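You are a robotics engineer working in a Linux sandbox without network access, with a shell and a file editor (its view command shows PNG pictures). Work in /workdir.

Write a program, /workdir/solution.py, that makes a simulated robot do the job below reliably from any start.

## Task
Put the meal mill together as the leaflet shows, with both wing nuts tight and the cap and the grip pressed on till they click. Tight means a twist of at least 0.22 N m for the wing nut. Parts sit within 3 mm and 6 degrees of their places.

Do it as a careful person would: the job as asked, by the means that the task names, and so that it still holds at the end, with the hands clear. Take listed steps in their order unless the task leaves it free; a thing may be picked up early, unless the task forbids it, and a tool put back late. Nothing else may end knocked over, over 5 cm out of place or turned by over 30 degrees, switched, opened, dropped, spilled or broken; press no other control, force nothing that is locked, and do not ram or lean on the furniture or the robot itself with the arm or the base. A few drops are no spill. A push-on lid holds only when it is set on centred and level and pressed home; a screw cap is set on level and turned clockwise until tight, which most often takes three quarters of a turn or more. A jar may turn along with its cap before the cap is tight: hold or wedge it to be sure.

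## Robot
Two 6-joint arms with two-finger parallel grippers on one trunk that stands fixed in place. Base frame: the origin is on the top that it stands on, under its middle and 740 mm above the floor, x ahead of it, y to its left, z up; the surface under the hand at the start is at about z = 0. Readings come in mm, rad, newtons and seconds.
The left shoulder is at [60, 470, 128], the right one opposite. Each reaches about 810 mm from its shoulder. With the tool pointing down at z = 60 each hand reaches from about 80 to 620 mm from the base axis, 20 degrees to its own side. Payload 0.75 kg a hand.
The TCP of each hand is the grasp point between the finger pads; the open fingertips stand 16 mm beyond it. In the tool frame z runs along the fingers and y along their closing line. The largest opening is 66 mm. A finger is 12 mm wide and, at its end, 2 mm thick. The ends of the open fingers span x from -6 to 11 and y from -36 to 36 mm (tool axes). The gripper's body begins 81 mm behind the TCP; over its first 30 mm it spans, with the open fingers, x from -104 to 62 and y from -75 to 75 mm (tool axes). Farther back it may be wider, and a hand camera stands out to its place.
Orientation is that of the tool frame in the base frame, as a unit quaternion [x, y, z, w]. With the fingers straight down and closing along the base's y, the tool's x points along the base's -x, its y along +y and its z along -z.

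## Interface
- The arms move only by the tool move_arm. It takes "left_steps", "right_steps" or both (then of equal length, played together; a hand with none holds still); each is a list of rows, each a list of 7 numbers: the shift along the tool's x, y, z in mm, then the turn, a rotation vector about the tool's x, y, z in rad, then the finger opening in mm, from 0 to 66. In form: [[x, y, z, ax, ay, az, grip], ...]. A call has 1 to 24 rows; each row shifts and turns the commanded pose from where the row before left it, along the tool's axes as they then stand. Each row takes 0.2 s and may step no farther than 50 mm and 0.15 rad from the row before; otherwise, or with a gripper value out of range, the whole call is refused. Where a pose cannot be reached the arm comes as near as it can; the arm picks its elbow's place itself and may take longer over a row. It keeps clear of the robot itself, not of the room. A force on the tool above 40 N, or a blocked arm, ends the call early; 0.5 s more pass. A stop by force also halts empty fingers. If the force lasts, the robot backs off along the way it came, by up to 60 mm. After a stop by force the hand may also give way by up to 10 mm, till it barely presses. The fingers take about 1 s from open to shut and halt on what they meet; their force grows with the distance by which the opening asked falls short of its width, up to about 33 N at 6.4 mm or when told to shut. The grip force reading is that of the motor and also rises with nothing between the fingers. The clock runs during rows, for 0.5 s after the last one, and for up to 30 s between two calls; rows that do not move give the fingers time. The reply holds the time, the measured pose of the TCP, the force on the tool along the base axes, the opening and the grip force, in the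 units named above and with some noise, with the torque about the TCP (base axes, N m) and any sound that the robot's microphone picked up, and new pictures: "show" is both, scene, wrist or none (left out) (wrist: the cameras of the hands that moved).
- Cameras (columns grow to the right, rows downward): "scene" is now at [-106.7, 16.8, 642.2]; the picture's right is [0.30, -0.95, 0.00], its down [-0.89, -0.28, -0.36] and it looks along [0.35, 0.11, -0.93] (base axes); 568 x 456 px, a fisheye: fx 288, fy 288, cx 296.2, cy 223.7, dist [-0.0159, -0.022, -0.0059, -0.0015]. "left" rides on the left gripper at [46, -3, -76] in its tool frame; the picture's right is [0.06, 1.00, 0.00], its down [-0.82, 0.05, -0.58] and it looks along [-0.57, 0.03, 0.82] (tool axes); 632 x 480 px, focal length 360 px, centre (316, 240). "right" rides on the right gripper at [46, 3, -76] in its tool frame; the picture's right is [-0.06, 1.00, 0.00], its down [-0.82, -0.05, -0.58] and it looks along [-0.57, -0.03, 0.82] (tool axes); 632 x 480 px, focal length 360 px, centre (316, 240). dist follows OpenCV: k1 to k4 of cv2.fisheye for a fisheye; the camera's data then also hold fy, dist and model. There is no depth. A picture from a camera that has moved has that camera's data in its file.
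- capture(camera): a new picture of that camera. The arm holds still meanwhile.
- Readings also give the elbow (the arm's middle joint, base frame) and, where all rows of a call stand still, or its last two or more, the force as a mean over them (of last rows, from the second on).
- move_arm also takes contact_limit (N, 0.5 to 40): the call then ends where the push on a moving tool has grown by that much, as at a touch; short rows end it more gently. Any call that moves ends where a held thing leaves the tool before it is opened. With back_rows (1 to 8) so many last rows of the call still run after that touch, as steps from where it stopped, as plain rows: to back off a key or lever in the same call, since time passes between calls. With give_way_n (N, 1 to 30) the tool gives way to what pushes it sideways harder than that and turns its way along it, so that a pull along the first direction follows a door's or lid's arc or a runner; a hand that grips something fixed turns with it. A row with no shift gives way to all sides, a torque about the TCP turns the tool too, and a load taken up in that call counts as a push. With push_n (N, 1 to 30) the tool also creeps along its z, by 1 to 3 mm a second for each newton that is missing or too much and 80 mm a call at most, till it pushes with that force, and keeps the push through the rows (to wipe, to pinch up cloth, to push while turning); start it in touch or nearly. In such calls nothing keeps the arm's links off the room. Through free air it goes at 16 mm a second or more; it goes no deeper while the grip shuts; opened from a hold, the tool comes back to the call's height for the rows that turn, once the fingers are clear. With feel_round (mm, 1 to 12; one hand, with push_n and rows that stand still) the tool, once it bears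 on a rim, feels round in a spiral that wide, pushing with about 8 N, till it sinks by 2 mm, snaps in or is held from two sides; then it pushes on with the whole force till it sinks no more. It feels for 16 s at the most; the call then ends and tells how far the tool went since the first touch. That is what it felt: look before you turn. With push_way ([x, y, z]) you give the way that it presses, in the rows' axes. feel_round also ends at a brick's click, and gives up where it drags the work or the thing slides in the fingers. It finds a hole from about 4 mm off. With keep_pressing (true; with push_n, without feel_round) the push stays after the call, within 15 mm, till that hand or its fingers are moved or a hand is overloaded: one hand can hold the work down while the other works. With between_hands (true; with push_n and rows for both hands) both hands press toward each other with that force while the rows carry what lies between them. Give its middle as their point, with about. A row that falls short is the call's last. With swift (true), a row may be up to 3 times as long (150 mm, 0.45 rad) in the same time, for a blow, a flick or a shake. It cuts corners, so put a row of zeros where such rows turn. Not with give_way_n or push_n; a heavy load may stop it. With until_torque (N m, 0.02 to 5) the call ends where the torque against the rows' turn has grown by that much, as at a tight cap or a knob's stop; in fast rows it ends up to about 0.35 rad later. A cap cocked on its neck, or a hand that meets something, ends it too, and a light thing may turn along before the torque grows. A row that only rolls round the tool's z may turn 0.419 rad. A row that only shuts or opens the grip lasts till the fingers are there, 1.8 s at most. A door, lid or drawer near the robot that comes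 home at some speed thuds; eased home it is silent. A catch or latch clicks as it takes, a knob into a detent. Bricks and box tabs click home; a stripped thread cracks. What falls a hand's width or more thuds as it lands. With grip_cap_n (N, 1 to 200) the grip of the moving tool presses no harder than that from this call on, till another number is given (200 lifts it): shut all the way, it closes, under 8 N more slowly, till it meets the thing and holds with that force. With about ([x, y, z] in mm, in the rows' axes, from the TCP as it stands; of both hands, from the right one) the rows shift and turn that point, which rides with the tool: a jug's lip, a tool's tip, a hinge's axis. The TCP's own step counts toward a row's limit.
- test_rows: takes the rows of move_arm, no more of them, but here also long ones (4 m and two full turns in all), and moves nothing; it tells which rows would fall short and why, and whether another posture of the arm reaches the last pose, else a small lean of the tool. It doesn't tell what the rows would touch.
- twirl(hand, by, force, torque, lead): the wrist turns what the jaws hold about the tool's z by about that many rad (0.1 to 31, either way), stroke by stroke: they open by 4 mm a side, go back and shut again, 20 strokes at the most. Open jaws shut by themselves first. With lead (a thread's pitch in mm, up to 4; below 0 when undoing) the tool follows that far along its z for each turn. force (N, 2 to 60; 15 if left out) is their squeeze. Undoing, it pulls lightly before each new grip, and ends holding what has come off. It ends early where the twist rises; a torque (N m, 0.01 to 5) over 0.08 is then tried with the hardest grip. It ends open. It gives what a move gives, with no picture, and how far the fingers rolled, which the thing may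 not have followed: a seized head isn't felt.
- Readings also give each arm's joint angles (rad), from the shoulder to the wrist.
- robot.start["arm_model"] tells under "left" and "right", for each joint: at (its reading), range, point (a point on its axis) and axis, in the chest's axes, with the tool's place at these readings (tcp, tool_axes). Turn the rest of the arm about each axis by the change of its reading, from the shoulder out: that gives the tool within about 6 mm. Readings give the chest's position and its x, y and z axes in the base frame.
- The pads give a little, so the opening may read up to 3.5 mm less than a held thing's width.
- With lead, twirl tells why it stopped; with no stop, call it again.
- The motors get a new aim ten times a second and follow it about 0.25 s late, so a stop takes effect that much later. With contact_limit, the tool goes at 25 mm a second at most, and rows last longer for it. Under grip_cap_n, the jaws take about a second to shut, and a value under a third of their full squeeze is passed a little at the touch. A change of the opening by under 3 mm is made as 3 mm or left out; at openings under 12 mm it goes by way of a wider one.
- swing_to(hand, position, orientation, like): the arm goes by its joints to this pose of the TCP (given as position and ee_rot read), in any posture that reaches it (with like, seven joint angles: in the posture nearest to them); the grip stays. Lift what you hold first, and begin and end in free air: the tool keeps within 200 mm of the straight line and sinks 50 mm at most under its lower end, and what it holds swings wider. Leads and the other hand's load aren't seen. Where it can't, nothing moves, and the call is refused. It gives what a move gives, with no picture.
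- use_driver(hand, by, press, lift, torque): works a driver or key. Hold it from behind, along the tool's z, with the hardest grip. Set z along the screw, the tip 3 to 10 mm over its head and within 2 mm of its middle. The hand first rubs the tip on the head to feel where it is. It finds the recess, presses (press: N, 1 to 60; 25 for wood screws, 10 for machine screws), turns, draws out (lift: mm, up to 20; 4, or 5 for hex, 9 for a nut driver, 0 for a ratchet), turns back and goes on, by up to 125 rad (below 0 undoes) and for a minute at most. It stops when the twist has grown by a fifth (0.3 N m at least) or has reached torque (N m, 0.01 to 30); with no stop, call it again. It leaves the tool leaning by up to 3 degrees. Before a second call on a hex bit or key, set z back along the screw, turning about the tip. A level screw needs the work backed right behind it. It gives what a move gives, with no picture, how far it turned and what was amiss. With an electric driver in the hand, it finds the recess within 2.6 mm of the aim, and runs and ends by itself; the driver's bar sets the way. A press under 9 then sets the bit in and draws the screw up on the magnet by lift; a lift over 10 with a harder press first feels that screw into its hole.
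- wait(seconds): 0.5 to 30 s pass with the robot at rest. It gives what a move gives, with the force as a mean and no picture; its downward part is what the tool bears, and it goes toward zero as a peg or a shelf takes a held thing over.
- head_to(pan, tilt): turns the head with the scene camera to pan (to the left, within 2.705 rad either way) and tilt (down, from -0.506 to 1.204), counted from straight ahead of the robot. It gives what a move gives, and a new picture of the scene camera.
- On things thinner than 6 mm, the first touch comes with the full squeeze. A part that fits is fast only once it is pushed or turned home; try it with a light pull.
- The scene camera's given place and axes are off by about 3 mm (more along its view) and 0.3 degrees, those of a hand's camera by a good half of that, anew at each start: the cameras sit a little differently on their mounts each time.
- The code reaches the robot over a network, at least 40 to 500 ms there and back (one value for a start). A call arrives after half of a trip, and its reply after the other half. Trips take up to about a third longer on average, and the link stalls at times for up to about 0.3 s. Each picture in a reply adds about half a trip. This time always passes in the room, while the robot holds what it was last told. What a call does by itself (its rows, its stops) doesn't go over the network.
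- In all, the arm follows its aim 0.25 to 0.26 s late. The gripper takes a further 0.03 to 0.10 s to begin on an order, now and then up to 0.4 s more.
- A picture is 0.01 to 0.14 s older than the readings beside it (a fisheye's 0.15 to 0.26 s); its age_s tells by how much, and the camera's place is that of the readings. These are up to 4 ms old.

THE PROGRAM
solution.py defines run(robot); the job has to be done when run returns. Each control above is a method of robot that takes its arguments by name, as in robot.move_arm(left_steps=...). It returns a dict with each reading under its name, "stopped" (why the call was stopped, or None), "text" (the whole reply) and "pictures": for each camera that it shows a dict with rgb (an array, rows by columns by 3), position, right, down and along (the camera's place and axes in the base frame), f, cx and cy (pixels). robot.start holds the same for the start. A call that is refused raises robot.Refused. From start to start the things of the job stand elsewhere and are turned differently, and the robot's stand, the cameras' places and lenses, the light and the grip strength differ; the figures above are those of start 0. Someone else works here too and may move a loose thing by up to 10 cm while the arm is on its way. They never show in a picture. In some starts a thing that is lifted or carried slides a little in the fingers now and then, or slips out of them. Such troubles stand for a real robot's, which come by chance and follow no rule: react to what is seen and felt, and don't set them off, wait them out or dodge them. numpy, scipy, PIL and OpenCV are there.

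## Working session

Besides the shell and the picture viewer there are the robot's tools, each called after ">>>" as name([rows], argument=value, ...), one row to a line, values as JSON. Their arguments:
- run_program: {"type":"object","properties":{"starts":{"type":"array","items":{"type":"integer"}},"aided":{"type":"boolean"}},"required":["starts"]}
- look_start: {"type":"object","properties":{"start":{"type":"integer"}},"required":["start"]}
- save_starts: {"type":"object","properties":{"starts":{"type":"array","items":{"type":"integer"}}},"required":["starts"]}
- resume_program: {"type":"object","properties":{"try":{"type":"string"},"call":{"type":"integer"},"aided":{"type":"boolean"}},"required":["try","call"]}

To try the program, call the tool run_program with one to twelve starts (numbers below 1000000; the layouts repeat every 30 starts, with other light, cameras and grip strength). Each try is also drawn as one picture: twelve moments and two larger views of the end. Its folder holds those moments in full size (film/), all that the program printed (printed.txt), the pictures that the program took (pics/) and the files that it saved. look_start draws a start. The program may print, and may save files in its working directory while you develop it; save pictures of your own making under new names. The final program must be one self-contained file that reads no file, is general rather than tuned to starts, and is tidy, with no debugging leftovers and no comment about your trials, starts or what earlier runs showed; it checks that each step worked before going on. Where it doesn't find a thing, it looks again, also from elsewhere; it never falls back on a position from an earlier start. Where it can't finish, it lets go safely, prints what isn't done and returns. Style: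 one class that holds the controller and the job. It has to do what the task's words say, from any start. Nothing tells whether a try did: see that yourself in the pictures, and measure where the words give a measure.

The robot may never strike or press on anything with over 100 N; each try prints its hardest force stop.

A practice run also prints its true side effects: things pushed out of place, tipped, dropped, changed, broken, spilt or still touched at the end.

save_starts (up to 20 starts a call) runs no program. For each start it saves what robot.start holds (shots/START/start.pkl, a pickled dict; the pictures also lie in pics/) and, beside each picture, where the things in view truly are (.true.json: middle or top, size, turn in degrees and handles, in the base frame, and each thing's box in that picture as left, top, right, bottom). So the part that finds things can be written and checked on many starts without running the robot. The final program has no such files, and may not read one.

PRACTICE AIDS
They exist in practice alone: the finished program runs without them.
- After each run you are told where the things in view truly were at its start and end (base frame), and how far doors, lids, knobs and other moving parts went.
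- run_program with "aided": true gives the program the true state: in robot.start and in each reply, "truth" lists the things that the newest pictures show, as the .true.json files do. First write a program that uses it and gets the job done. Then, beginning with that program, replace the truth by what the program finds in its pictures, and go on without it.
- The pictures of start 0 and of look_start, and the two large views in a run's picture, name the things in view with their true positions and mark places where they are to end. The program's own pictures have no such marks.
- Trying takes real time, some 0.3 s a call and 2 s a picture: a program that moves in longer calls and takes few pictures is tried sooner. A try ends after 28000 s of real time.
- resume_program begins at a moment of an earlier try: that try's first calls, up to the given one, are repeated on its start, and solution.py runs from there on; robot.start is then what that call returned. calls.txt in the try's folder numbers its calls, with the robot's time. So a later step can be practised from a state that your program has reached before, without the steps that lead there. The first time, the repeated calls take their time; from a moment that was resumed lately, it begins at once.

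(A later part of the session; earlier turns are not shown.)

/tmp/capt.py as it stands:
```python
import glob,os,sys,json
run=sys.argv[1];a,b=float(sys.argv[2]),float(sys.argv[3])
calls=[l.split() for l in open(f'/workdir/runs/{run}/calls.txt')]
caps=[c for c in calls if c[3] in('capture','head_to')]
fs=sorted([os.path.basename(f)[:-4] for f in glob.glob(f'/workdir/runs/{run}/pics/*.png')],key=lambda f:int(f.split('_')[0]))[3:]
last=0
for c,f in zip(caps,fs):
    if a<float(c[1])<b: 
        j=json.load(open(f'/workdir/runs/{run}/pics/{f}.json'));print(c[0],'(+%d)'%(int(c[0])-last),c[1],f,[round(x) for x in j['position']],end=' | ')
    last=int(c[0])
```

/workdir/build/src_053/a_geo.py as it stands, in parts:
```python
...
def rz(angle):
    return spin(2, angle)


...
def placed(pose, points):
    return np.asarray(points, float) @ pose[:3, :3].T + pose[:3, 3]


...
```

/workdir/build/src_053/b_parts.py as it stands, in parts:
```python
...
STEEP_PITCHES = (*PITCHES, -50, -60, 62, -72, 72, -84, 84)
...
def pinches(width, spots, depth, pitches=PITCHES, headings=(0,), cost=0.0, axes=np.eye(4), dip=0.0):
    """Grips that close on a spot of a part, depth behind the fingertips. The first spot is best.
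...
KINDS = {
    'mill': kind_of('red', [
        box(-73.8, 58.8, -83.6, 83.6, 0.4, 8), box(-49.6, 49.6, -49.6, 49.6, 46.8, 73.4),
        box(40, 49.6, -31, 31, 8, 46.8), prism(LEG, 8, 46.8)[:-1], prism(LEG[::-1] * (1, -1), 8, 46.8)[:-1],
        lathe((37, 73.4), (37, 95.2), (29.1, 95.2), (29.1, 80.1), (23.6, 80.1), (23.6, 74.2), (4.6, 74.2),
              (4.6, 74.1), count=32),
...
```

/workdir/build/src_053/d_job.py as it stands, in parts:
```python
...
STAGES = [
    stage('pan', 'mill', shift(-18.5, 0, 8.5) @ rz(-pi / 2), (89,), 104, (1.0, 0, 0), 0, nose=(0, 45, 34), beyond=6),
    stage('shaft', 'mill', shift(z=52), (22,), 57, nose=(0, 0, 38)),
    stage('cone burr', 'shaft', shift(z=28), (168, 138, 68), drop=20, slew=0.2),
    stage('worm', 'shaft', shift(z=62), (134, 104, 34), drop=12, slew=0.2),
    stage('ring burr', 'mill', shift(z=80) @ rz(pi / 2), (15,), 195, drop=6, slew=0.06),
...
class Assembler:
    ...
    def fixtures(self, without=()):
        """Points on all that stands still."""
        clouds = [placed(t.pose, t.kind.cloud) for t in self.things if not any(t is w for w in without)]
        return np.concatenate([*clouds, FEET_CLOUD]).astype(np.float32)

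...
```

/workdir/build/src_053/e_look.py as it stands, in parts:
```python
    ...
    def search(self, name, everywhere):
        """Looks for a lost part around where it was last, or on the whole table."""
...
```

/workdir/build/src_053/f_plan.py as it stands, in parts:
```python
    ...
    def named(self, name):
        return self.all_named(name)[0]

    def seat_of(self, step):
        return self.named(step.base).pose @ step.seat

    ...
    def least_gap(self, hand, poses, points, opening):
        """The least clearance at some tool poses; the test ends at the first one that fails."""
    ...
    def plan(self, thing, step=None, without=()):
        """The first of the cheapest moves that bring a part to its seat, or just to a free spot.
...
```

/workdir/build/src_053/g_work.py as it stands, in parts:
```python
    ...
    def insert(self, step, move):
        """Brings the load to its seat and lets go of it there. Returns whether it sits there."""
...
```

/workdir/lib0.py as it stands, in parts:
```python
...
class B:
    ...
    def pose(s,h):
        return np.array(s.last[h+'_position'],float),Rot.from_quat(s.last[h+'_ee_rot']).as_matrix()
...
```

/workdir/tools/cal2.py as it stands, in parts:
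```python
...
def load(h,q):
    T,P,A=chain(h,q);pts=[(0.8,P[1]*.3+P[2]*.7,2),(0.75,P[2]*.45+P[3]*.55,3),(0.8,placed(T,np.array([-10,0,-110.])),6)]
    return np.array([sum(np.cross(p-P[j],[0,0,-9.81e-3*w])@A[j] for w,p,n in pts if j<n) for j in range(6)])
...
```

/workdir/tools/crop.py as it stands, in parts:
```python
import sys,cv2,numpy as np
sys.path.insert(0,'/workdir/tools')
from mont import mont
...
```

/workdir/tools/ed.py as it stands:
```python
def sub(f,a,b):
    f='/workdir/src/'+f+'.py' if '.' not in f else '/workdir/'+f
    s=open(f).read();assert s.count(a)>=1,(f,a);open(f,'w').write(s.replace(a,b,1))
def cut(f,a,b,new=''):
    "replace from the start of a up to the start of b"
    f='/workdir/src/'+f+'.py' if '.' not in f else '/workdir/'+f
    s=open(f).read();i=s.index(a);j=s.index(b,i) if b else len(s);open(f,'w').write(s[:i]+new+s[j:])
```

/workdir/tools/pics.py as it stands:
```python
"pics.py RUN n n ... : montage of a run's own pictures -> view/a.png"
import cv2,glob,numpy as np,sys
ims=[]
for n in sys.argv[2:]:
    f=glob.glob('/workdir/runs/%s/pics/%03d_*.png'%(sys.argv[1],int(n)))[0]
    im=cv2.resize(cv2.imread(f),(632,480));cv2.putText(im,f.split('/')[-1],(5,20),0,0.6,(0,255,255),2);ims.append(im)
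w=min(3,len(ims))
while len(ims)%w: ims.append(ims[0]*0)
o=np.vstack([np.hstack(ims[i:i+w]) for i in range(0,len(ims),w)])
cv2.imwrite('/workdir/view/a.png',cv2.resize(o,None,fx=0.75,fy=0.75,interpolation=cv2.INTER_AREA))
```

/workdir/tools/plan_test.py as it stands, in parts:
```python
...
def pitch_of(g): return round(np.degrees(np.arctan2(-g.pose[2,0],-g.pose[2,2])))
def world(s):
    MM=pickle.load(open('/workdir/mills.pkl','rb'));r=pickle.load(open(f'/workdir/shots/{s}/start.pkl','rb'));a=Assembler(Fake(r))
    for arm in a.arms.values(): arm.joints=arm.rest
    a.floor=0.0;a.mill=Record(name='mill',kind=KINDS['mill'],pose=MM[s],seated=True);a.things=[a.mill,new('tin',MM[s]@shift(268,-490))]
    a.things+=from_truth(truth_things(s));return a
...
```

View /workdir/view/a.png

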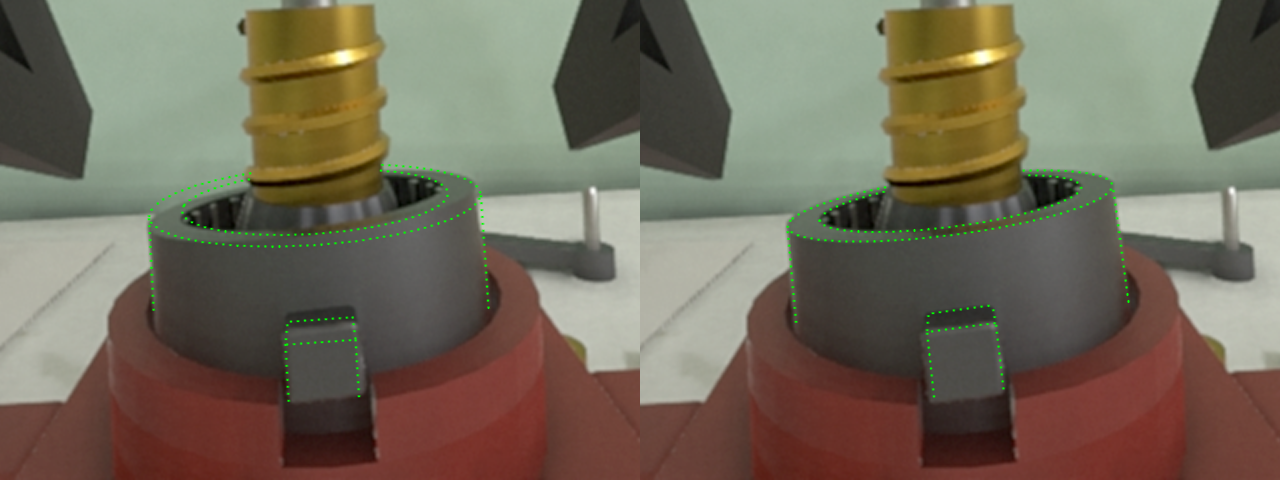

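```bash
cd /workdir; sed -n 1,101p src/b_parts.py; for s in 215 217 222; do echo; echo == $s; python /tmp/capt.py 053_start$s 330 620; done
```

```text
# ------------------------------------------------------------------------- the parts
# Each has its origin in the middle of its bottom. Ears, lugs and wings lie along y.

ROUND = 24
PITCHES = (0, -12, 12, -24, 24, -33, 33, -40, 40, -44, 46, 50, 54)
STEEP_PITCHES = (*PITCHES, -50, -60, 62, -72, 72, -84, 84)
UPTURNED_PITCHES = (-140, -130, 130, 140)


def pinches(width, spots, depth, pitches=PITCHES, headings=(0,), cost=0.0, axes=np.eye(4), dip=0.0):
    """Grips that close on a spot of a part, depth behind the fingertips. The first spot is best.

    With dip, the fingers are aimed so much deeper, to have their tips on the table.
    """
    return [Record(width=width, cost=cost + 0.3 * rank + abs(pitch) / 100, dip=dip,
                   pose=shift(*spot) @ axes @ pointing(radians(heading), radians(pitch)) @ shift(-3, 0, depth - 16))
            for rank, spot in enumerate(spots) for heading in headings for pitch in pitches]


def round_pinches(width, z, depth=5, dip=0.0):
    """Grips across a turned part; those off its axis, which may dip, are for when it lies on its side."""
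    return [*pinches(width, [(0, 0, z)], depth, STEEP_PITCHES),
            *(grip for x in (-2.5, 2.5)
              for grip in pinches(width, [(x, 0, z)], depth, (-43, -40, 47, 50), cost=0.6, dip=dip))]


def end_pinches(length, depth, pitches=(0,)):
    """Grips on the two ends of a turned part, for when it lies with its side against something."""
    return pinches(length, [(0, 0, length / 2)], depth, pitches, (90, 270), 4.0, ry(-pi / 2))


def kind_of(colour, lofts, order=ROUND, tilts=(0,), grips=(), painted=None):
    """A kind of thing. It looks the same at order turns, and can rest at these tilts about y.

    A tilt that is a pair also gives a roll about the thing's own axis.
    """
    mesh = solid(*lofts)
    middle = (mesh.corners.min(0) + mesh.corners.max(0)) / 2
    rests = [ry(tilt) @ rz(roll) @ shift(*-middle) for tilt, roll in radians([np.r_[t, 0][:2] for t in tilts])]
    radius = norm(mesh.corners - middle, axis=1).max()
    cloud = cloud_of(mesh, 3.0 if len(grips) or len(lofts) > 9 and radius < 200 else 6.0 if radius < 90 else 12.0)
    for grip in grips:
        seen = placed(inv(grip.pose), cloud)
        grip.run_up = max(55.0, 40 - seen[(abs(seen[:, :2]) < (35, grip.width / 2 + 25)).all(1), 2].min())
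    return Record(colour=colour, mesh=mesh, paint=solid(*lofts[:painted]), cloud=cloud, middle=middle,
                  radius=radius, order=order,
                  rests=[shift(z=-placed(rest, mesh.corners)[:, 2].min()) @ rest for rest in rests],
                  grips=[g for g in grips if gap(placed(inv(g.pose), cloud), BODY_PLANES) > 8])


def tray_ring(inset, z):
    return octagon(inset - 28.6, 28.6 - inset, inset - 27, 59.4 - inset, z, 2.2)


POST = 74.0
CRANK_ARM = 110.0
LEG = np.array([(-49.6, 33.6), (-41.6, 30.6), (49.6, 30.6), (49.6, 49.6), (-49.6, 49.6)])
WING = placed(rz(pi / 2) @ rx(pi / 2),
              prism([(7.5, 2), (12, 3), (19, 12), (19, 20), (12.3, 21), (7.5, 13)], -2, 2))
PANELS = list(product(range(6, 200, 88), range(-204, 200, 102)))
WALL_PINCHES = [Record(width=2.0, dip=0.0, cost=0.1 + abs(pitch) / 100 + abs(abs(side) - 30) / 200,
                       pose=rz(radians(side)) @ shift(48.5, 0, 47) @ ry(radians(24))
                       @ pointing(way * pi / 2, radians(pitch)) @ shift(-3, 0, -8))
                for side in (-45, -30, -15, 0, 15, 30, 45) for way in (-1, 1) for pitch in (-20, 0, 20, 35)]
# For a nut that lies on its hub and one wing: a corner of one fingertip slides over the table to that wing.
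LOW_WING_PINCHES = [grip for pitch in (-84, -72, -60, 50, 62, 72, 84) for lean in [radians(90 - abs(pitch))]
                    for grip in pinches(38, [(0, 0, 15)], -5 * np.tan(lean), [pitch], (-4.5, 4.5), 1.0,
                                        dip=6 / np.cos(lean))]

KINDS = {
    'mill': kind_of('red', [
        box(-73.8, 58.8, -83.6, 83.6, 0.4, 8), box(-49.6, 49.6, -49.6, 49.6, 46.8, 73.4),
        box(40, 49.6, -31, 31, 8, 46.8), prism(LEG, 8, 46.8)[:-1], prism(LEG[::-1] * (1, -1), 8, 46.8)[:-1],
        lathe((37, 73.4), (37, 95.2), (29.1, 95.2), (29.1, 80.1), (23.6, 80.1), (23.6, 74.2), (4.6, 74.2),
              (4.6, 74.1), count=32),
        *(lathe((5, 8), (5, 8.6), (0, 9.5), count=12) + (x, y, 0) for x in (-57.9, 43.7) for y in (-69.6, 69.6)),
        *both_ways(soft_box(-12.4, 12.4, 46, 86.1, 49.2, 72.4, 1.6), mouth(rectangle(28.8, 36.7, -6, 6, 95.2)),
                   lathe((3.85, 73), (3.85, 206.1), (2.9, 207.9), (0, 207.9), count=16) + (0, POST, 0))], 1),
    'pan': kind_of('dark', [
        soft_box(-5.5, 5.5, -59.2, -26.5, 8.3, 31.4, 1.4),
        capped(tray_ring(0, 0), tray_ring(0, 33.6), tray_ring(0.4, 33.6), tray_ring(0.4, 1.2))], 1,
        grips=[*pinches(11, [(0, -50, 22), (0, -46, 22)], 10, (0, -8, 8, -15, 15, -20, 20, -25, 25, -35, 35, 45),
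                        (90, 270)),
               *pinches(58, [(0, 10, 24), (0, -12, 24), (0, 35, 24)], 8, PITCHES, (90, 270), 0.5),
               *pinches(1.2, [(0, 59, 27)], 8, PITCHES, (0, 180), 1.0)], painted=1),
    'shaft': kind_of('steel', [
        lathe((0, 0), (2.8, 0), (4, 2), (4, 22), (8, 22), (8, 27.5), square(10, 27.5), square(10, 91),
              (5, 96.6), (5, 166), square(7.1, 166), square(7.1, 178.2), (2.9, 184), (2.9, 193.2), (1.5, 196),
              (0, 196))], 4, (91.2,),
        [*pinches(10, [(0, 0, 135), (0, 0, 110)], 12, STEEP_PITCHES, (0, 22, 45, 68)),
         *pinches(10, [(0, 0, 105)], 3.5, (-84, -72, -60, -44, 46, 62, 72, 84), cost=1.0)]),
    'cone burr': kind_of('dark', [
        lathe(square(10.3, 0), (20.7, 0), (17.75, 17), (12.35, 34), square(10.3, 34), square(10.3, 0))],
        4, (0, 104, 180),
        [*pinches(38, [(0, 0, 17), (0, 0, 21)], 14, STEEP_PITCHES, range(0, 90, 15)),
         *pinches(37, [(0, 0, 19)], 8, STEEP_PITCHES, range(0, 90, 15), 2.0),
         *pinches(35, [(0, 0, 23)], 8, (-48, 58), range(0, 90, 15), 3.0),
         *pinches(40, [(0, 0, 9)], 9, UPTURNED_PITCHES, range(0, 90, 15)), *end_pinches(34, 6, range(-45, 45, 15))]),
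    'worm': kind_of('gold', [

== 215
140 (+18) 337.9 169_right [201, -18, 93] | 143 (+3) 340.8 172_right [196, -22, 128] | 147 (+4) 353.8 177_left [203, 251, 329] | 149 (+2) 359.0 179_left [52, 106, 337] | 154 (+5) 371.3 185_left [218, 208, 229] | 159 (+5) 379.6 190_left [205, 201, 278] | 164 (+5) 388.4 196_left [291, 26, 266] | 167 (+3) 395.9 199_right [479, -108, 157] | 170 (+3) 406.7 202_right [228, -192, 183] | 179 (+9) 420.0 212_left [292, 28, 243] | 182 (+3) 424.8 215_left [268, 54, 315] | 184 (+2) 427.8 217_right [170, -167, 184] | 187 (+3) 439.1 221_right [114, -145, 174] | 189 (+2) 443.4 223_right [-29, -181, 152] | 194 (+5) 460.8 229_right [230, -231, 52] | 203 (+9) 476.0 238_right [192, -134, 338] | 205 (+2) 481.6 240_right [120, -390, 272] | 207 (+2) 486.2 243_right [-78, -175, 271] | 209 (+2) 491.8 245_right [83, -188, 168] | 211 (+2) 496.6 247_right [126, -344, 153] | 213 (+2) 503.3 249_right [159, -167, 178] | 215 (+2) 508.1 251_right [164, -339, 154] | 220 (+5) 521.6 257_right [6, -174, 59] | 225 (+5) 527.5 262_right [31, -175, 71] | 230 (+5) 536.4 267_right [244, -36, 296] | 234 (+4) 544.4 272_right [248, -41, 294] | 241 (+7) 555.3 279_right [247, -43, 276] | 247 (+6) 561.6 285_right [246, -41, 248] | 261 (+14) 579.7 300_right [242, -41, 132] | 264 (+3) 582.8 303_right [213, -52, 157] | 266 (+2) 587.4 305_left [388, 181, 160] | 270 (+4) 603.8 310_right [562, -164, 204] | 272 (+2) 609.1 312_right [411, -196, 168] | 
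== 217
138 (+4) 338.1 168_right [374, -434, 143] | 143 (+5) 344.1 173_right [370, -438, 141] | 148 (+5) 356.3 179_right [213, -33, 110] | 166 (+18) 383.8 198_right [313, -31, 112] | 169 (+3) 386.6 201_right [314, -33, 150] | 173 (+4) 400.2 206_left [245, 296, 332] | 175 (+2) 405.8 208_left [203, 83, 336] | 180 (+5) 413.5 213_left [173, 152, 224] | 186 (+6) 423.5 220_left [187, 154, 278] | 191 (+5) 433.6 225_left [316, 45, 265] | 193 (+2) 438.3 228_right [285, -231, 175] | 196 (+3) 445.8 231_right [488, -182, 174] | 205 (+9) 460.7 240_left [315, 43, 261] | 209 (+4) 468.3 245_left [315, 44, 258] | 211 (+2) 470.2 247_left [314, 45, 267] | 213 (+2) 472.0 249_right [489, -183, 174] | 216 (+3) 481.5 252_right [195, -175, 180] | 222 (+6) 493.6 259_left [321, 44, 272] | 224 (+2) 495.2 261_right [196, -176, 175] | 227 (+3) 506.0 264_right [489, -183, 172] | 235 (+8) 519.7 273_left [320, 44, 262] | 241 (+6) 529.6 279_left [321, 44, 241] | 244 (+3) 533.4 282_left [310, 78, 310] | 246 (+2) 535.1 284_right [467, -158, 176] | 249 (+3) 545.6 288_right [617, -123, 173] | 251 (+2) 550.0 290_right [568, -280, 148] | 255 (+4) 559.9 294_right [539, -236, 51] | 264 (+9) 573.5 303_right [464, -295, 273] | 266 (+2) 576.6 306_right [373, -117, 276] | 268 (+2) 581.4 308_right [563, -375, 230] | 270 (+2) 588.4 310_right [613, -146, 172] | 272 (+2) 592.3 312_right [562, -290, 148] | 274 (+2) 598.0 314_right [616, -146, 178] | 276 (+2) 602.0 316_right [563, -291, 148] | 280 (+4) 611.5 321_right [508, -230, 52] | 
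== 222
131 (+17) 347.1 160_right [210, -20, 97] | 134 (+3) 350.9 163_right [205, -21, 133] | 138 (+4) 363.2 168_left [219, 278, 338] | 140 (+2) 368.8 170_left [389, 157, 336] | 145 (+5) 383.2 176_left [193, 164, 228] | 150 (+5) 392.1 181_left [208, 166, 280] | 155 (+5) 402.6 187_left [314, 46, 272] | 157 (+2) 408.1 189_right [228, -206, 178] | 160 (+3) 418.1 192_right [480, -181, 178] | 162 (+2) 423.1 194_left [315, 42, 273] | 164 (+2) 425.2 197_right [480, -182, 176] | 167 (+3) 436.8 200_right [183, -170, 182] | 176 (+9) 452.0 210_left [316, 43, 244] | 179 (+3) 456.5 213_left [303, 76, 315] | 181 (+2) 458.9 215_right [178, -177, 183] | 186 (+5) 477.2 221_right [459, -78, 173] | 189 (+3) 486.3 224_right [395, -265, 155] | 193 (+4) 497.3 229_right [507, -213, 50] | 198 (+5) 504.5 234_right [490, -192, 55] | 206 (+8) 525.4 243_right [134, -16, 278] | 209 (+3) 534.7 246_right [450, -255, 229] | 211 (+2) 539.4 248_right [198, -244, 230] | 214 (+3) 552.1 251_right [471, -114, 185] | 216 (+2) 555.4 254_right [449, -154, 148] | 220 (+4) 574.9 258_left [301, -25, 152] | 224 (+4) 592.5 263_right [454, -144, 220] | 226 (+2) 594.8 265_right [490, -134, 154] | 228 (+2) 600.1 267_right [461, -195, 273] | 230 (+2) 604.4 269_right [344, -239, 231] | 232 (+2) 609.3 271_right [538, -222, 229] | 
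```

```bash
cd /workdir; python - <<'E'
import cv2,glob,numpy as np,json
L=[(215,229),(215,257),(215,262),(217,294),(217,321),(222,229),(222,234),(222,258)]
ims=[]
for s,n in L:
    f=glob.glob('runs/053_start%d/pics/%03d_*.png'%(s,n))[0];j=json.load(open(f[:-4]+'.json'))
    im=cv2.imread(f)[::-1,::-1].copy();cv2.putText(im,'%d/%d z%d along %s'%(s,n,j['position'][2],np.round(j['along'],2)),(5,20),0,0.6,(0,255,255),2);ims.append(cv2.resize(im,None,fx=.6,fy=.6,interpolation=cv2.INTER_AREA))
cv2.imwrite('view/a.png',np.vstack([np.hstack(ims[:4]),np.hstack(ims[4:])]))
E
sed -n 194,203p runs/053_start215/calls.txt; echo; sed -n 255,264p runs/053_start217/calls.txt; python /tmp/capt.py 053_start217 605 760; echo; python /tmp/capt.py 053_start222 605 1000;  grep -h "slipped" runs/0[345]*/printed.txt | sed 's/ has slipped.*//' | sort | uniq -c | sort -rn; grep -c "cone burr has slipped" runs/0[345]*/printed.txt | grep -v ":0"
```

```text
194 460.8 s capture
195 462.3 s move_arm
196 463.5 s move_arm
197 465.1 s move_arm
198 467.5 s move_arm
199 468.9 s move_arm
200 470.7 s move_arm
201 471.5 s swing_to
202 475.9 s move_arm
203 476.0 s capture

255 559.9 s capture
256 561.4 s move_arm
257 562.6 s move_arm
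258 564.0 s move_arm
259 566.3 s move_arm
260 567.7 s move_arm
261 569.5 s move_arm
262 570.2 s swing_to
263 573.4 s move_arm
264 573.5 s capture
280 (+4) 611.5 321_right [508, -230, 52] | 287 (+7) 622.0 328_right [520, -207, 54] | 292 (+5) 634.0 333_right [259, -30, 286] | 301 (+9) 649.0 343_right [262, -27, 270] | 305 (+4) 653.5 347_right [263, -27, 254] | 310 (+5) 662.2 352_right [263, -26, 243] | 312 (+2) 664.0 354_right [263, -26, 252] | 321 (+9) 678.8 364_right [262, -27, 239] | 338 (+17) 701.2 381_right [238, -28, 142] | 340 (+2) 706.2 383_left [438, 154, 161] | 345 (+5) 723.5 389_right [289, -257, 207] | 348 (+3) 731.0 392_right [436, -256, 173] | 354 (+6) 750.3 398_right [248, -158, 79] | 359 (+5) 756.5 403_right [264, -173, 84] | 
232 (+2) 609.3 271_right [538, -222, 229] | 238 (+6) 628.1 278_left [81, 322, 414] | 240 (+2) 631.6 280_left [153, 193, 404] | 242 (+2) 634.2 282_left [229, 153, 408] | 244 (+2) 638.4 284_left [432, 156, 409] | 246 (+2) 641.9 286_left [575, 413, 412] | 250 (+4) 655.4 291_left [496, 285, 411] | 254 (+4) 668.4 295_right [315, -211, 404] | 256 (+2) 672.3 297_right [473, -249, 407] | 258 (+2) 675.8 299_right [574, -391, 410] | 262 (+4) 688.9 304_right [492, -301, 412] | 264 (+2) 693.5 306_right [251, -349, 414] | 267 (+3) 702.0 309_right [-66, -398, 375] | 272 (+5) 720.0 314_right [192, -111, 153] | 274 (+2) 723.9 316_right [199, 42, 154] | 278 (+4) 735.0 321_right [172, -45, 59] | 283 (+5) 741.2 326_right [148, -43, 39] | 292 (+9) 757.3 335_right [208, -31, 329] | 295 (+3) 764.5 338_right [73, -277, 278] | 297 (+2) 769.4 341_right [348, -220, 226] | 300 (+3) 780.6 344_right [71, -74, 176] | 302 (+2) 785.5 346_right [144, -210, 156] | 304 (+2) 792.8 348_right [78, -32, 175] | 306 (+2) 798.5 350_right [29, -187, 156] | 311 (+5) 812.8 356_right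 [201, -121, 58] | 316 (+5) 820.0 361_right [178, -111, 67] | 323 (+7) 835.4 368_right [230, -137, 331] | 325 (+2) 840.6 370_right [100, 57, 277] | 328 (+3) 850.7 373_right [381, -280, 229] | 330 (+2) 858.4 376_right [76, -233, 179] | 332 (+2) 863.8 378_right [235, -199, 156] | 337 (+5) 885.0 383_left [301, -24, 150] | 341 (+4) 902.4 387_right [76, -238, 176] | 343 (+2) 907.2 390_right [221, -283, 155] | 348 (+5) 921.4 395_right [13, -254, 105] | 353 (+5) 928.9 400_right [26, -249, 108] | 359 (+6) 941.7 406_right [65, -165, 174] | 361 (+2) 946.8 408_right [-21, -303, 156] | 366 (+5) 961.4 414_right [79, -213, 143] | 371 (+5) 968.6 419_right [91, -207, 148] | 374 (+3) 978.3 422_right [294, -402, 153] | 380 (+6) 987.7 428_right [281, -448, 180] | 382 (+2) 992.5 430_right [426, -491, 156] |      21 the cone burr
     12 the wing nut
      5 the crank
      4 the pan
      4 the bush
      3 the worm
      2 the ring burr
      2 the bridge
      1 the hopper
runs/031_start0/printed.txt:1
runs/031_start24/printed.txt:1
runs/033_start0/printed.txt:1
runs/033_start19/printed.txt:1
runs/036_start26/printed.txt:2
runs/036_start27/printed.txt:1
runs/036_start29/printed.txt:1
runs/038_start75/printed.txt:1
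runs/040_start71/printed.txt:1
runs/045_start201/printed.txt:1
runs/049_start204/printed.txt:1
runs/049_start209/printed.txt:2
runs/052_start204/printed.txt:1
runs/053_start215/printed.txt:1
runs/053_start217/printed.txt:2
runs/053_start222/printed.txt:3
```

View /workdir/view/a.png

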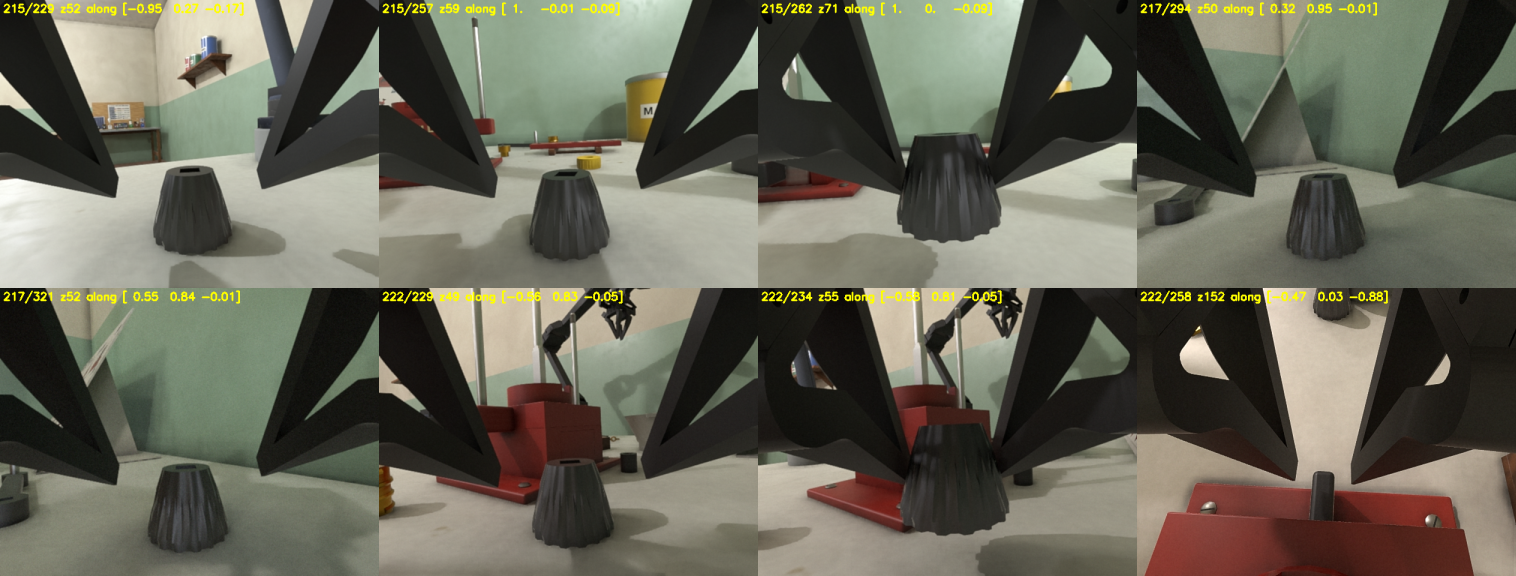

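```bash
cd /workdir; python - <<'E'
import glob,re,os
for f in sorted(glob.glob('runs/0[2345]*/log.txt')):
    L=open(f).read().split('\n')
    for i,l in enumerate(L):
        if 'plan cone burr' in l and 'NONE' not in l:
            j=next((k for k in range(i+1,len(L)) if ' plan ' in L[k] or 'STAGE' in L[k]),len(L))
            B=L[i:j];g=[b for b in B if ' grasp ' in b and 'pre-' not in b];h=[b for b in B if 'in hand' in b]
            slip=any('RECOVER' in b or 'left the tool' in b for b in B)
            if not g: continue
            hand=0 if ' left ' in l else 1
            op=re.search(r'open \[([^\]]*)\]',h[0]).group(1).split(',')[hand] if h else '-'
            m=re.search(r'pitch (-?\d+) final (\w+).*drop (\d+)',l)
            print(f.split('/')[1][:12].ljust(13),'lr'[hand],m.group(1),m.group(2)[0],'drop',m.group(3),'g',re.search(r'd=(\[[^\]]*\])',g[0]).group(1).replace('  ',' '),'open',op,(re.search(r'd=(\[[^\]]*\]) r=(\[[^\]]*\])',h[0]).group(0).replace('  ',' ') if h else ''),'SLIP' if slip else '')
E
```

```text
020_start0    r 50 T drop 3 g [ 0.4 -0.5 0.2] open  34.8 d=[ 0.5 -0.2 0. ] r=[ 0.  0.4 -0.3] 
028_start0    r -50 T drop 3 g [0.7 0.7 0.7] open  33.6 d=[ 0.1 0. -0.3] r=[-0.1 0.5 0.7] 
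028_start0    r 62 T drop 7 g [0.8 1.1 0.1] open  30.4 d=[ 0.1 1.1 -4.4] r=[ 6.2 -0.9 8.5] SLIP
028_start0    r 62 T drop 7 g [ 0. -0.3 1. ] open  33.8 d=[ 0.8 -0.  0.6] r=[7.8 2.7 0.9] 
028_start1    r -50 T drop 0 g [-0.3 1.3 -0.2] open  33.2 d=[-0.9 -0.2 -2.4] r=[ 0.3 -0.6 4.9] 
028_start1    r -50 T drop 3 g [0.5 0.6 0.3] open  33.0 d=[ 1.6 -0.3 -1.6] r=[-0.1 -0.3 -5.2] 
028_start1    l 54 T drop 3 g [ 0.8 -0.1 -0.2] open 34.5 d=[-2.8 2.4 -1.5] r=[ 2.4 2.6 -0. ] SLIP
028_start2    r 0 F drop 0 g [-0.2 0.5 1. ] open -  SLIP
029_start0    r -50 T drop 3 g [-0.6 0.8 -0. ] open  34.2 d=[-0.3 0.3 0. ] r=[ 0.1 -0.1 -0.1] 
029_start1    r -50 T drop 3 g [-0.  0.4 0.4] open  33.4 d=[ 0.1 -0.1 0.2] r=[-0.6 -0.3 1.7] 
029_start13   l 50 T drop 3 g [-0.5 0.7 -0.9] open 34.7 d=[-0.1 -0.6 0.4] r=[-1.7 0.6 0.1] 
029_start2    r 0 F drop 0 g [-0.  0.1 -0.3] open -  SLIP
029_start2    r -50 T drop 0 g [ 0.8 -0.8 -0.4] open -  SLIP
029_start2    r 50 T drop 3 g [-0.2 -0.3 0.1] open -  SLIP
029_start2    r -50 T drop 0 g [0.3 0. 0.1] open  31.0 d=[-0.5 0.6 -1.4] r=[ 6.1 4.8 -0.3] 
029_start4    r 50 T drop 3 g [0.3 0.1 1.1] open  34.5 d=[-0.3 0.2 -0.5] r=[-0.  0.4 0.2] 
029_start7    r 54 T drop 0 g [1.2 0. 0.2] open  33.6 d=[-0.1 0.5 -0.5] r=[0.3 0.3 0.1] 
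031_start0    r 50 T drop 10 g [ 0.4 -0.5 -0. ] open  34.8 d=[-0.6 -0.5 -3. ] r=[-0.6 -0.  0.7] SLIP
031_start0    r 50 T drop 10 g [0.4 0. 0.2] open  34.8 d=[-3.2 1.1 -0.2] r=[1.8 4.2 0.3] 
031_start13   l 54 T drop 7 g [0.2 0.4 0.7] open 36.6 d=[-0.1 -1.2 0.3] r=[-0.9 -0.1 -0.3] 
031_start13   l 50 T drop 10 g [ 0.2 0.1 -0. ] open 36.3 d=[-1.3 0.4 -0.4] r=[-1.  2.3 0.4] 
031_start19   r 54 T drop 17 g [ -5.1 -45.8 37.4] open -  
031_start19   r 50 T drop 13 g [ 1.2 22.5 23.2] open -  
031_start19   r 54 T drop 13 g [2.5 5.1 4.3] open  38.3 d=[-0.8 -1. -0. ] r=[-1.2 0.5 -0.1] 
031_start24   l 0 F drop 0 g [-0.7 0.2 -0.6] open 39.9 d=[ 0.2 0.1 -0.8] r=[-0.1 -0.2 -0.3] 
031_start24   r 50 T drop 10 g [ 0.3 -1.2 -0.6] open  35.3 d=[ 1.8 -1.6 0.2] r=[-3. -3.5 0.1] SLIP
031_start24   r 84 T drop 13 g [-1.1 0.2 0.1] open  35.7 d=[-0.7 0.1 -1.5] r=[ 0.2 -0.5 1.8] 
031_start24   r -72 T drop 10 g [ 0.2 -0.7 -0.3] open  35.7 d=[-0.2 0.2 -0.4] r=[-0.3 0.4 -0.8] 
031_start24   r -72 T drop 17 g [ 0.1 -0.2 -0.7] open  38.5 d=[-0.4 0.2 -0.9] r=[ 1.1 -0.4 1.9] 
031_start24   l 84 T drop 10 g [-0.3 -0.6 -0.5] open 36.0 d=[ 0.6 -0.5 -2.5] r=[ 0.5 0.2 -1.5] 
031_start24   l 84 T drop 17 g [ 0.7 -0.4 -0. ] open 38.8 d=[ 0.5 0.9 -4. ] r=[-0.7 -0.4 -0.8] 
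031_start24   l -72 T drop 17 g [-0.8 0.2 0.4] open 38.8 d=[-0.8 0.7 -1.2] r=[ 0.4 -0.5 1. ] 
031_start24   l 84 T drop 20 g [-0.4 -0.2 -1.7] open 38.8 d=[-0.4 0.2 -3.2] r=[-0.2 -1.2 1.7] 
031_start24   l 84 T drop 17 g [-1.4 -0.1 -0.6] open 38.8 d=[-0.2 0.6 -0.4] r=[ 0.3 -0.2 1. ] 
031_start24   l 84 T drop 17 g [ 0.4 -0.5 -0.4] open 38.1 d=[-0.6 0.5 -3.5] r=[-0.9 0.1 0.7] 
031_start24   l 84 T drop 10 g [ 0.3 -0.4 0. ] open 35.3 d=[-0.3 -0.1 -0.5] r=[0.6 0.2 0.8] 
031_start24   l 84 T drop 13 g [ 0.5 0.4 -0.6] open 35.7 d=[-0.6 0.6 -4. ] r=[-0.4 -0.3 0.5] 
031_start8    r 50 T drop 13 g [-0.8 -0.1 0.6] open  39.0 d=[ 0.4 0.4 -1.1] r=[0.3 0.2 0.1] 
033_start0    r 50 T drop 7 g [-0.5 -0.4 0.5] open -  SLIP
033_start0    r 50 T drop 7 g [ 0.4 0.4 -0.6] open  37.6 d=[-1.5 0.8 -1.7] r=[1.8 3.7 0.2] 
033_start10   l 50 T drop 7 g [-0.4 -1.6 -0.7] open 36.0 d=[-0.7 0.7 0. ] r=[1.7 2.5 0.2] 
033_start11   r 50 T drop 10 g [1. 0.4 0.2] open  36.5 d=[1.6 0.7 0.6] r=[ 0. -1.8 0.1] 
033_start13   l 50 T drop 10 g [-0.9 -0.2 -0.3] open 36.3 d=[-0.3 -1.1 0. ] r=[-1.2 0.5 0.1] 
033_start13   l 50 T drop 7 g [-0. -0.3 -0.1] open 36.9 d=[-0.3 0.1 -0.2] r=[-0.  1.2 -0.3] 
033_start14   r 50 T drop 7 g [ 0.9 -0.3 1. ] open  36.5 d=[ 0.2 0.4 -0.1] r=[ 0.7 0.9 -0.1] 
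033_start16   r 50 T drop 10 g [-0. -0.3 0.3] open  37.2 d=[-0.4 0.3 -0.2] r=[ 1.9 1.8 -0. ] 
033_start17   r 50 T drop 7 g [-0.5 -0.7 0. ] open  35.8 d=[-0.1 0.7 -0.2] r=[ 0.5 0.5 -0.2] 
033_start19   r 50 T drop 13 g [ 2.5 -8.  6.8] open -  SLIP
033_start19   r 54 T drop 17 g [ 1. 19.9 12.8] open -  
033_start19   r 54 T drop 13 g [-1.1 -0.9 0.4] open  39.7 d=[-1.8 -4.9 0. ] r=[-2.6 0.7 0.3] 
033_start21   r 50 T drop 17 g [0. 0.6 0.6] open  39.8 d=[-0.2 0.4 -0.1] r=[ 0.1 -0.2 0.3] 
033_start22   l 54 T drop 13 g [ 0.1 1.2 -0.9] open 39.3 d=[ 0.1 1.2 -1. ] r=[ 0.1 0.2 -0.3] 
036_start1    l 50 T drop 7 g [-0.1 -0.5 -0.1] open 37.0 d=[-0.2 -1.6 -0.5] r=[-0.8 -0.2 -0.1] 
036_start11   r 50 T drop 7 g [0.3 0.9 0.3] open  35.7 d=[0.7 0.7 0.2] r=[-0.5 -2.2 0.4] 
036_start19   r 54 T drop 10 g [-0.1 0.6 -0.9] open  36.7 d=[-0.8 -1.5 -0.9] r=[-1.5 -1.2 -0. ] 
036_start2    r 50 T drop 7 g [-1.2 0.3 0.5] open  36.2 d=[-2.4 0.6 -0.9] r=[ 1.7 4.8 -0.6] 
036_start22   l 54 T drop 13 g [ 0.8 -0.3 0.6] open 39.3 d=[ 0.2 1.2 -0.7] r=[ 0.3 -0. -0.4] 
036_start23   r 50 T drop 10 g [ 0.3 0.4 -1. ] open  36.2 d=[0.9 0.2 0.1] r=[ 0.2 -0.3 -0. ] 
036_start25   l 0 F drop 0 g [0.1 0.6 0.1] open 39.2 d=[-0.1 0.1 -0.7] r=[-0.2 0.3 0.5] 
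036_start25   l 50 T drop 10 g [-0.4 0.2 0.1] open 36.4 d=[-0.5 -0.6 -0.6] r=[-0.9 0.2 -0.3] 
036_start26   l 50 T drop 10 g [-0.5 -0.3 -0. ] open -  SLIP
036_start26   r 50 T drop 10 g [0.3 0. 0.1] open  34.5 d=[ 0.3 -2.2 -1.1] r=[-3.3 -0.3 0.2] SLIP
036_start27   r 50 T drop 10 g [ 0. -0.4 -0.8] open  37.0 d=[-1.3 -0.8 0.7] r=[-0.2 3.  0.2] SLIP
036_start27   r 50 T drop 10 g [ 0.7 -0.1 -1.1] open  34.4 d=[-3.4 -0.6 -2.9] r=[-1.4 5.6 0.2] 
036_start29   r 0 F drop 0 g [-0.2 0.1 -0.3] open  39.8 d=[ 0. -0.6 0. ] r=[ 0.4 0. -0.6] 
036_start29   r 54 T drop 17 g [-0.5 -0.4 -0. ] open  38.9 d=[ 0.4 0.5 -1.2] r=[ 1.7 -0.9 0.3] SLIP
037_start33   r 54 T drop 10 g [ 0.8 -0. -0.2] open  35.6 d=[-0.6 -1. -0.7] r=[ 0.4 -0.1 0. ] 
037_start34   r 50 T drop 13 g [ 0.4 0.6 -0.4] open  36.0 d=[0.3 0.3 0.3] r=[-0.5 -1.4 0.2] 
037_start35   r 50 T drop 13 g [ 0.1 -0.2 0.4] open  35.0 d=[-1.6 0.1 -0.5] r=[0.6 2.9 0.2] 
037_start36   r 54 T drop 13 g [-0.2 0. -0.2] open  38.0 d=[ 0.9 -1.1 0.1] r=[-0.9 -0.8 -0.1] 
037_start38   r 54 T drop 17 g [ 1.2 -0.2 -0.4] open  37.9 d=[ 0.2 0.1 -0.3] r=[ 1.8 -0.  0.3] 
037_start39   r 0 F drop 0 g [ 0. -0.3 0.9] open  40.0 d=[-0.  0.5 -0.3] r=[ 0.2 -0.5 -0. ] 
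037_start39   r 54 T drop 7 g [ 0.9 -0.5 0.9] open  35.5 d=[-0.1 0.8 -0.2] r=[ 1.2 0.8 -0.1] 
037_start42   r 54 T drop 10 g [-0.4 -0.9 -0.1] open  34.5 d=[-0.5 0.1 -1.4] r=[ 1.6 0.4 -0.5] 
037_start50   r 54 T drop 13 g [-0.2 -0.4 0.2] open  35.7 d=[-1.  1.4 0.4] r=[1.6 0.9 0.6] 
037_start58   r 50 T drop 13 g [ 0.9 -0.1 -1.3] open  36.5 d=[ 0.5 -0.5 -0.5] r=[0.4 1.8 0.5] 
037_start59   r 0 F drop 0 g [-1.4 -0.3 -1.2] open  39.8 d=[-0.4 -0.3 -0.7] r=[ 0. -0.1 0.1] 
037_start59   r 54 T drop 17 g [-0.5 0.7 0.6] open  36.5 d=[-0.5 -0.6 -0.2] r=[0.8 0.5 0.3] 
052_start204  l 15 F drop 0 g [0.7 1.4 1.7] open 33.7 d=[-0.1 -1.7 0.4] r=[-0.2 0.8 0.7] 
052_start204  l 15 F drop 0 g [0.9 3. 2.2] open 33.7 d=[-0.2 -0.6 -0.1] r=[ 0.1 0.2 -0.4] 
052_start204  l 58 F drop 0 g [-0.4 0.4 1.4] open 34.8 d=[ 0.2 1.1 -2.2] r=[-1.2 0.3 -0.1] SLIP
052_start204  l 54 T drop 13 g [ 0.3 -0.1 -0.2] open 35.9 d=[ 0. -1. -0.6] r=[-0.1 0.7 -0.2] 
052_start204  l 54 T drop 13 g [-0.7 0.4 -0.3] open 36.6 d=[ 0.4 -0.5 -0.1] r=[ 0.7 -0.1 -0.1] 
```

```bash
cd /workdir; awk '{$1=$2=$3=""; print}' runs/053_start220/calls.txt | sort | uniq -c; grep -n swing_to runs/053_start220/calls.txt | awk '{print $1,$2}' | tr '\n' ';'; cat > tools/cone_test.py <<'E'
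"which grip the planner takes for the cone"
from plan_test import *
K=KINDS['cone burr'];st=STAGES[2];tot=Counter()
for s in range(30):
    a=world(s)
    for p in STAGES[:2]:
        t=a.named(p.name);t.pose=a.seat_of(p);t.seated=True
    t=a.named('cone burr');p0=t.pose;txt=''
    for yaw in (0,0.6):
        t.pose=p0;a.named('shaft').pose=a.seat_of(STAGES[1])@rz(yaw)
        for k in range(4):
            m=a.plan(t,st)
            if m is None: txt+='NONE';break
            spot=placed(m.grip.pose,(3,0,16-14))[2];tool=t.pose@m.turn@m.grip.pose
            gp=a.least_gap(m.hand,[tool],a.fixtures([t]),52)
            txt+='%s%d z%.0f gap%.1f d%d%s'%(m.hand[0],pitch_of(m.grip),spot,gp,m.drop,'' if m.final else '>');tot[round(spot),m.final]+=1
            if m.final: break
            t.pose=m.goal
        txt+=' | '
    print(s,txt,flush=True)
print(tot)
E
cd tools; (SRC=/workdir/build/src_053 python cone_test.py > /tmp/cone_old.txt &) ; python - <<'E'
import sys
sys.path.insert(0,'/workdir/tools')
from ed import *
sub('b_parts','''        [*pinches(38, [(0, 0, 17), (0, 0, 21)], 14, STEEP_PITCHES, range(0, 90, 15)),
         *pinches(37, [(0, 0, 19)], 8, STEEP_PITCHES, range(0, 90, 15), 2.0),
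         *pinches(35, [(0, 0, 23)], 8, (-48, 58), range(0, 90, 15), 3.0),
''','''        # Its wall slopes more towards the top, so a low grip is the safest.
        [*pinches(39, [(0, 0, 17)], 14, STEEP_PITCHES, range(0, 90, 15)),
         *pinches(38, [(0, 0, 21)], 14, STEEP_PITCHES, range(0, 90, 15), 3.0),
         *pinches(37, [(0, 0, 19)], 8, STEEP_PITCHES, range(0, 90, 15), 4.0),
         *pinches(35, [(0, 0, 23)], 8, (-48, 58), range(0, 90, 15), 5.0),
''')
E
python cone_test.py > /tmp/cone_new.txt; sleep 5; paste <(cut -c1-75 /tmp/cone_old.txt) <(cut -c1-100 /tmp/cone_new.txt) | column -t -s $'\t'
```

```text
    296    capture
      1    head_to
   1071    move_arm
     17    swing_to
3:3 3.4;5:5 7.9;122:122 353.0;169:169 448.4;297:297 711.1;381:381 900.7;503:503 1183.9;594:594 1385.8;656:656 1529.1;812:812 1975.8;1024:1024 2523.1;1045:1045 2563.9;1047:1047 2569.7;1049:1049 2572.8;1164:1164 2874.2;1260:1260 3117.3;1290:1290 3201.5;bash: column: command not found
```

```bash
cd /workdir; paste <(cut -c1-85 /tmp/cone_old.txt) <(cut -c1-110 /tmp/cone_new.txt) | sed 's/gap//g'; python /tmp/capt.py 053_start220 2480 2620; sed -n 1020,1052p runs/053_start220/calls.txt | tr '\n' ';'
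```

```text
0 r54 z21 8.3 d6 | r54 z21 8.3 d13 | 	0 r54 z17 4.3 d16 | r54 z17 4.3 d16 | 
1 l50 z21 7.8 d13 | r50 z21 7.8 d13 | 	1 l54 z17 4.3 d16 | r54 z17 4.3 d16 | 
2 r50 z21 7.0 d13 | r54 z21 8.3 d13 | 	2 r54 z17 4.3 d16 | r54 z17 4.3 d16 | 
3 r54 z21 8.3 d6 | r54 z21 8.3 d13 | 	3 r54 z17 4.3 d16 | r54 z17 4.3 d16 | 
4 r50 z21 7.8 d13 | r50 z21 4.3 d13 | 	4 r54 z17 4.3 d16 | r54 z17 4.2 d16 | 
5 r50 z21 7.8 d13 | r50 z21 7.8 d13 | 	5 r54 z17 4.3 d16 | r54 z17 4.3 d16 | 
6 r54 z17 4.3 d13 | r54 z17 4.3 d16 | 	6 r54 z17 4.3 d16 | r54 z17 4.3 d16 | 
7 r54 z21 8.3 d10 | r54 z21 8.3 d13 | 	7 r54 z17 4.3 d16 | r54 z17 4.3 d16 | 
8 r54 z17 4.3 d16 | r54 z17 4.3 d13 | 	8 r54 z17 4.3 d16 | r54 z17 4.3 d16 | 
9 l50 z21 7.8 d13 | r54 z21 3.2 d13 | 	9 l54 z17 4.3 d16 | r50 z17 3.8 d20 | 
10 l54 z21 8.3 d6 | l54 z21 5.3 d13 | 	10 l54 z17 4.3 d16 | l54 z17 4.3 d16 | 
11 r50 z21 7.8 d13 | r50 z21 7.8 d13 | 	11 l54 z17 4.3 d16 | r54 z17 4.3 d16 | 
12 r54 z21 8.3 d6 | r54 z21 5.7 d13 | 	12 r54 z17 4.3 d16 | r54 z17 4.3 d16 | 
13 l54 z21 8.3 d10 | l50 z21 5.5 d13 | 	13 l54 z17 4.3 d13 | l54 z17 4.3 d16 | 
14 r50 z21 7.8 d13 | r50 z21 7.8 d13 | 	14 r54 z17 4.3 d16 | l54 z17 4.3 d16 | 
15 r54 z21 8.3 d10 | l54 z21 8.3 d13 | 	15 r54 z17 4.3 d16 | l54 z17 4.3 d16 | 
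16 r54 z21 8.3 d10 | r54 z21 8.3 d13 | 	16 r54 z17 4.3 d16 | r54 z17 4.3 d16 | 
17 r50 z21 7.8 d13 | r54 z21 8.3 d13 | 	17 r54 z17 4.3 d16 | r54 z17 4.3 d16 | 
18 l50 z21 7.8 d13 | l50 z21 7.8 d13 | 	18 r54 z17 4.3 d16 | r54 z17 4.3 d16 | 
19 r50 z17 3.8 d16 | r50 z21 2.0 d13 | 	19 r54 z17 4.3 d16 | r-44 z17 3.9 d0>r54 z17 4.3 d16 | 
20 r54 z21 3.2 d6 | r54 z21 8.3 d13 | 	20 r54 z17 4.3 d16 | r54 z17 4.3 d16 | 
21 r46 z23 2.4 d16 | r-44 z17 3.9 d0>r54 z17 4.3 d13 | 	21 r-40 z17 3.5 d0>r54 z17 4.3 d16 | r-44 z17 3.9 d0>r54 z17 4.3 d16 | 
22 l54 z21 8.3 d10 | l54 z17 4.3 d16 | 	22 l54 z17 4.3 d13 | l54 z17 4.3 d16 | 
23 l54 z21 8.3 d10 | l54 z21 8.3 d13 | 	23 l54 z17 4.3 d16 | l54 z17 4.3 d16 | 
	24 l54 z17 4.3 d16 | r54 z17 4.3 d16 | 
	25 l54 z17 4.3 d16 | l0 z17 3.0 d0>l54 z17 4.3 d16 | 
	26 r50 z17 3.8 d16 | r54 z17 3.1 d16 | 
	27 r54 z17 4.3 d16 | l54 z17 4.3 d16 | 
	28 r54 z17 4.3 d16 | r54 z17 4.3 d16 | 
	29 r54 z17 4.2 d16 | l54 z17 4.3 d16 | 
	Counter({(17, True): 60, (17, False): 4})
1023 (+41) 2519.4 1089_right [297, -33, 301] | 1027 (+4) 2530.3 1093_left [306, 175, 322] | 1031 (+4) 2539.3 1097_left [305, 178, 293] | 1044 (+13) 2560.6 1110_left [307, 179, 325] | 1051 (+7) 2577.6 1117_right [141, -146, 191] | 1053 (+2) 2583.0 1120_right [338, -161, 170] | 1057 (+4) 2591.6 1124_right [137, -123, 130] | 1063 (+6) 2601.8 1130_right [156, -116, 138] | 1068 (+5) 2612.3 1135_right [329, 62, 367] | 1070 (+2) 2617.6 1137_left [333, 248, 272] | 1020 2516.1 s move_arm;1021 2517.7 s move_arm;1022 2519.1 s move_arm;1023 2519.4 s capture;1024 2523.1 s swing_to;1025 2525.2 s move_arm;1026 2529.9 s move_arm;1027 2530.3 s capture;1028 2534.2 s move_arm;1029 2536.8 s move_arm;1030 2538.9 s move_arm;1031 2539.3 s capture;1032 2541.5 s move_arm;1033 2543.2 s move_arm;1034 2548.9 s move_arm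;1035 2550.0 s move_arm;1036 2551.0 s move_arm;1037 2552.1 s move_arm;1038 2553.2 s move_arm;1039 2554.2 s move_arm;1040 2555.6 s move_arm;1041 2557.2 s move_arm;1042 2558.8 s move_arm;1043 2560.3 s move_arm;1044 2560.6 s capture;1045 2563.9 s swing_to;1046 2568.5 s move_arm;1047 2569.7 s swing_to;1048 2571.7 s move_arm;1049 2572.8 s swing_to;1050 2577.2 s move_arm;1051 2577.6 s capture;1052 2582.7 s move_arm;
```

```bash
cd /workdir; ls runs/053_start220/film; python /tmp/capt.py 053_start220 1950 2530; python tools/pics.py 053_start220 1089 1093 1097 1110 1117 1120
```

```text
00_0s.png
01_71s.png
02_139s.png
03_337s.png
04_525s.png
05_900s.png
06_1109s.png
07_1523s.png
08_1882s.png
09_2583s.png
10_3018s.png
11_3459s.png
808 (+7) 1968.9 869_left [298, 170, 295] | 811 (+3) 1972.6 872_left [295, 174, 331] | 816 (+5) 1988.5 878_right [544, -278, 201] | 818 (+2) 1994.7 880_right [356, -261, 173] | 822 (+4) 2004.4 884_right [512, -246, 128] | 830 (+8) 2016.3 892_right [510, -264, 139] | 835 (+5) 2026.8 897_right [367, -97, 224] | 838 (+3) 2035.7 900_left [155, -17, 226] | 841 (+3) 2045.5 903_left [379, 181, 316] | 850 (+9) 2067.2 912_right [366, -97, 208] | 853 (+3) 2074.6 915_right [367, -98, 204] | 856 (+3) 2079.0 918_right [379, -132, 214] | 859 (+3) 2088.0 921_left [155, -14, 239] | 863 (+4) 2106.3 926_right [304, -53, 318] | 867 (+4) 2115.9 930_right [303, -50, 283] | 876 (+9) 2146.3 939_right [318, 32, 307] | 885 (+9) 2174.0 948_right [321, 34, 302] | 894 (+9) 2201.9 957_right [321, 34, 303] | 903 (+9) 2228.9 967_right [320, 34, 302] | 912 (+9) 2255.8 976_right [323, 33, 302] | 921 (+9) 2283.6 985_right [324, 34, 299] | 930 (+9) 2311.2 994_right [325, 34, 300] | 939 (+9) 2338.4 1004_right [324, 33, 298] | 948 (+9) 2366.8 1013_right [323, 33, 304] | 957 (+9) 2395.5 1022_right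 [323, 33, 302] | 966 (+9) 2422.9 1031_right [323, 34, 299] | 982 (+16) 2461.3 1048_right [327, 29, 307] | 1023 (+41) 2519.4 1089_right [297, -33, 301] | 
```

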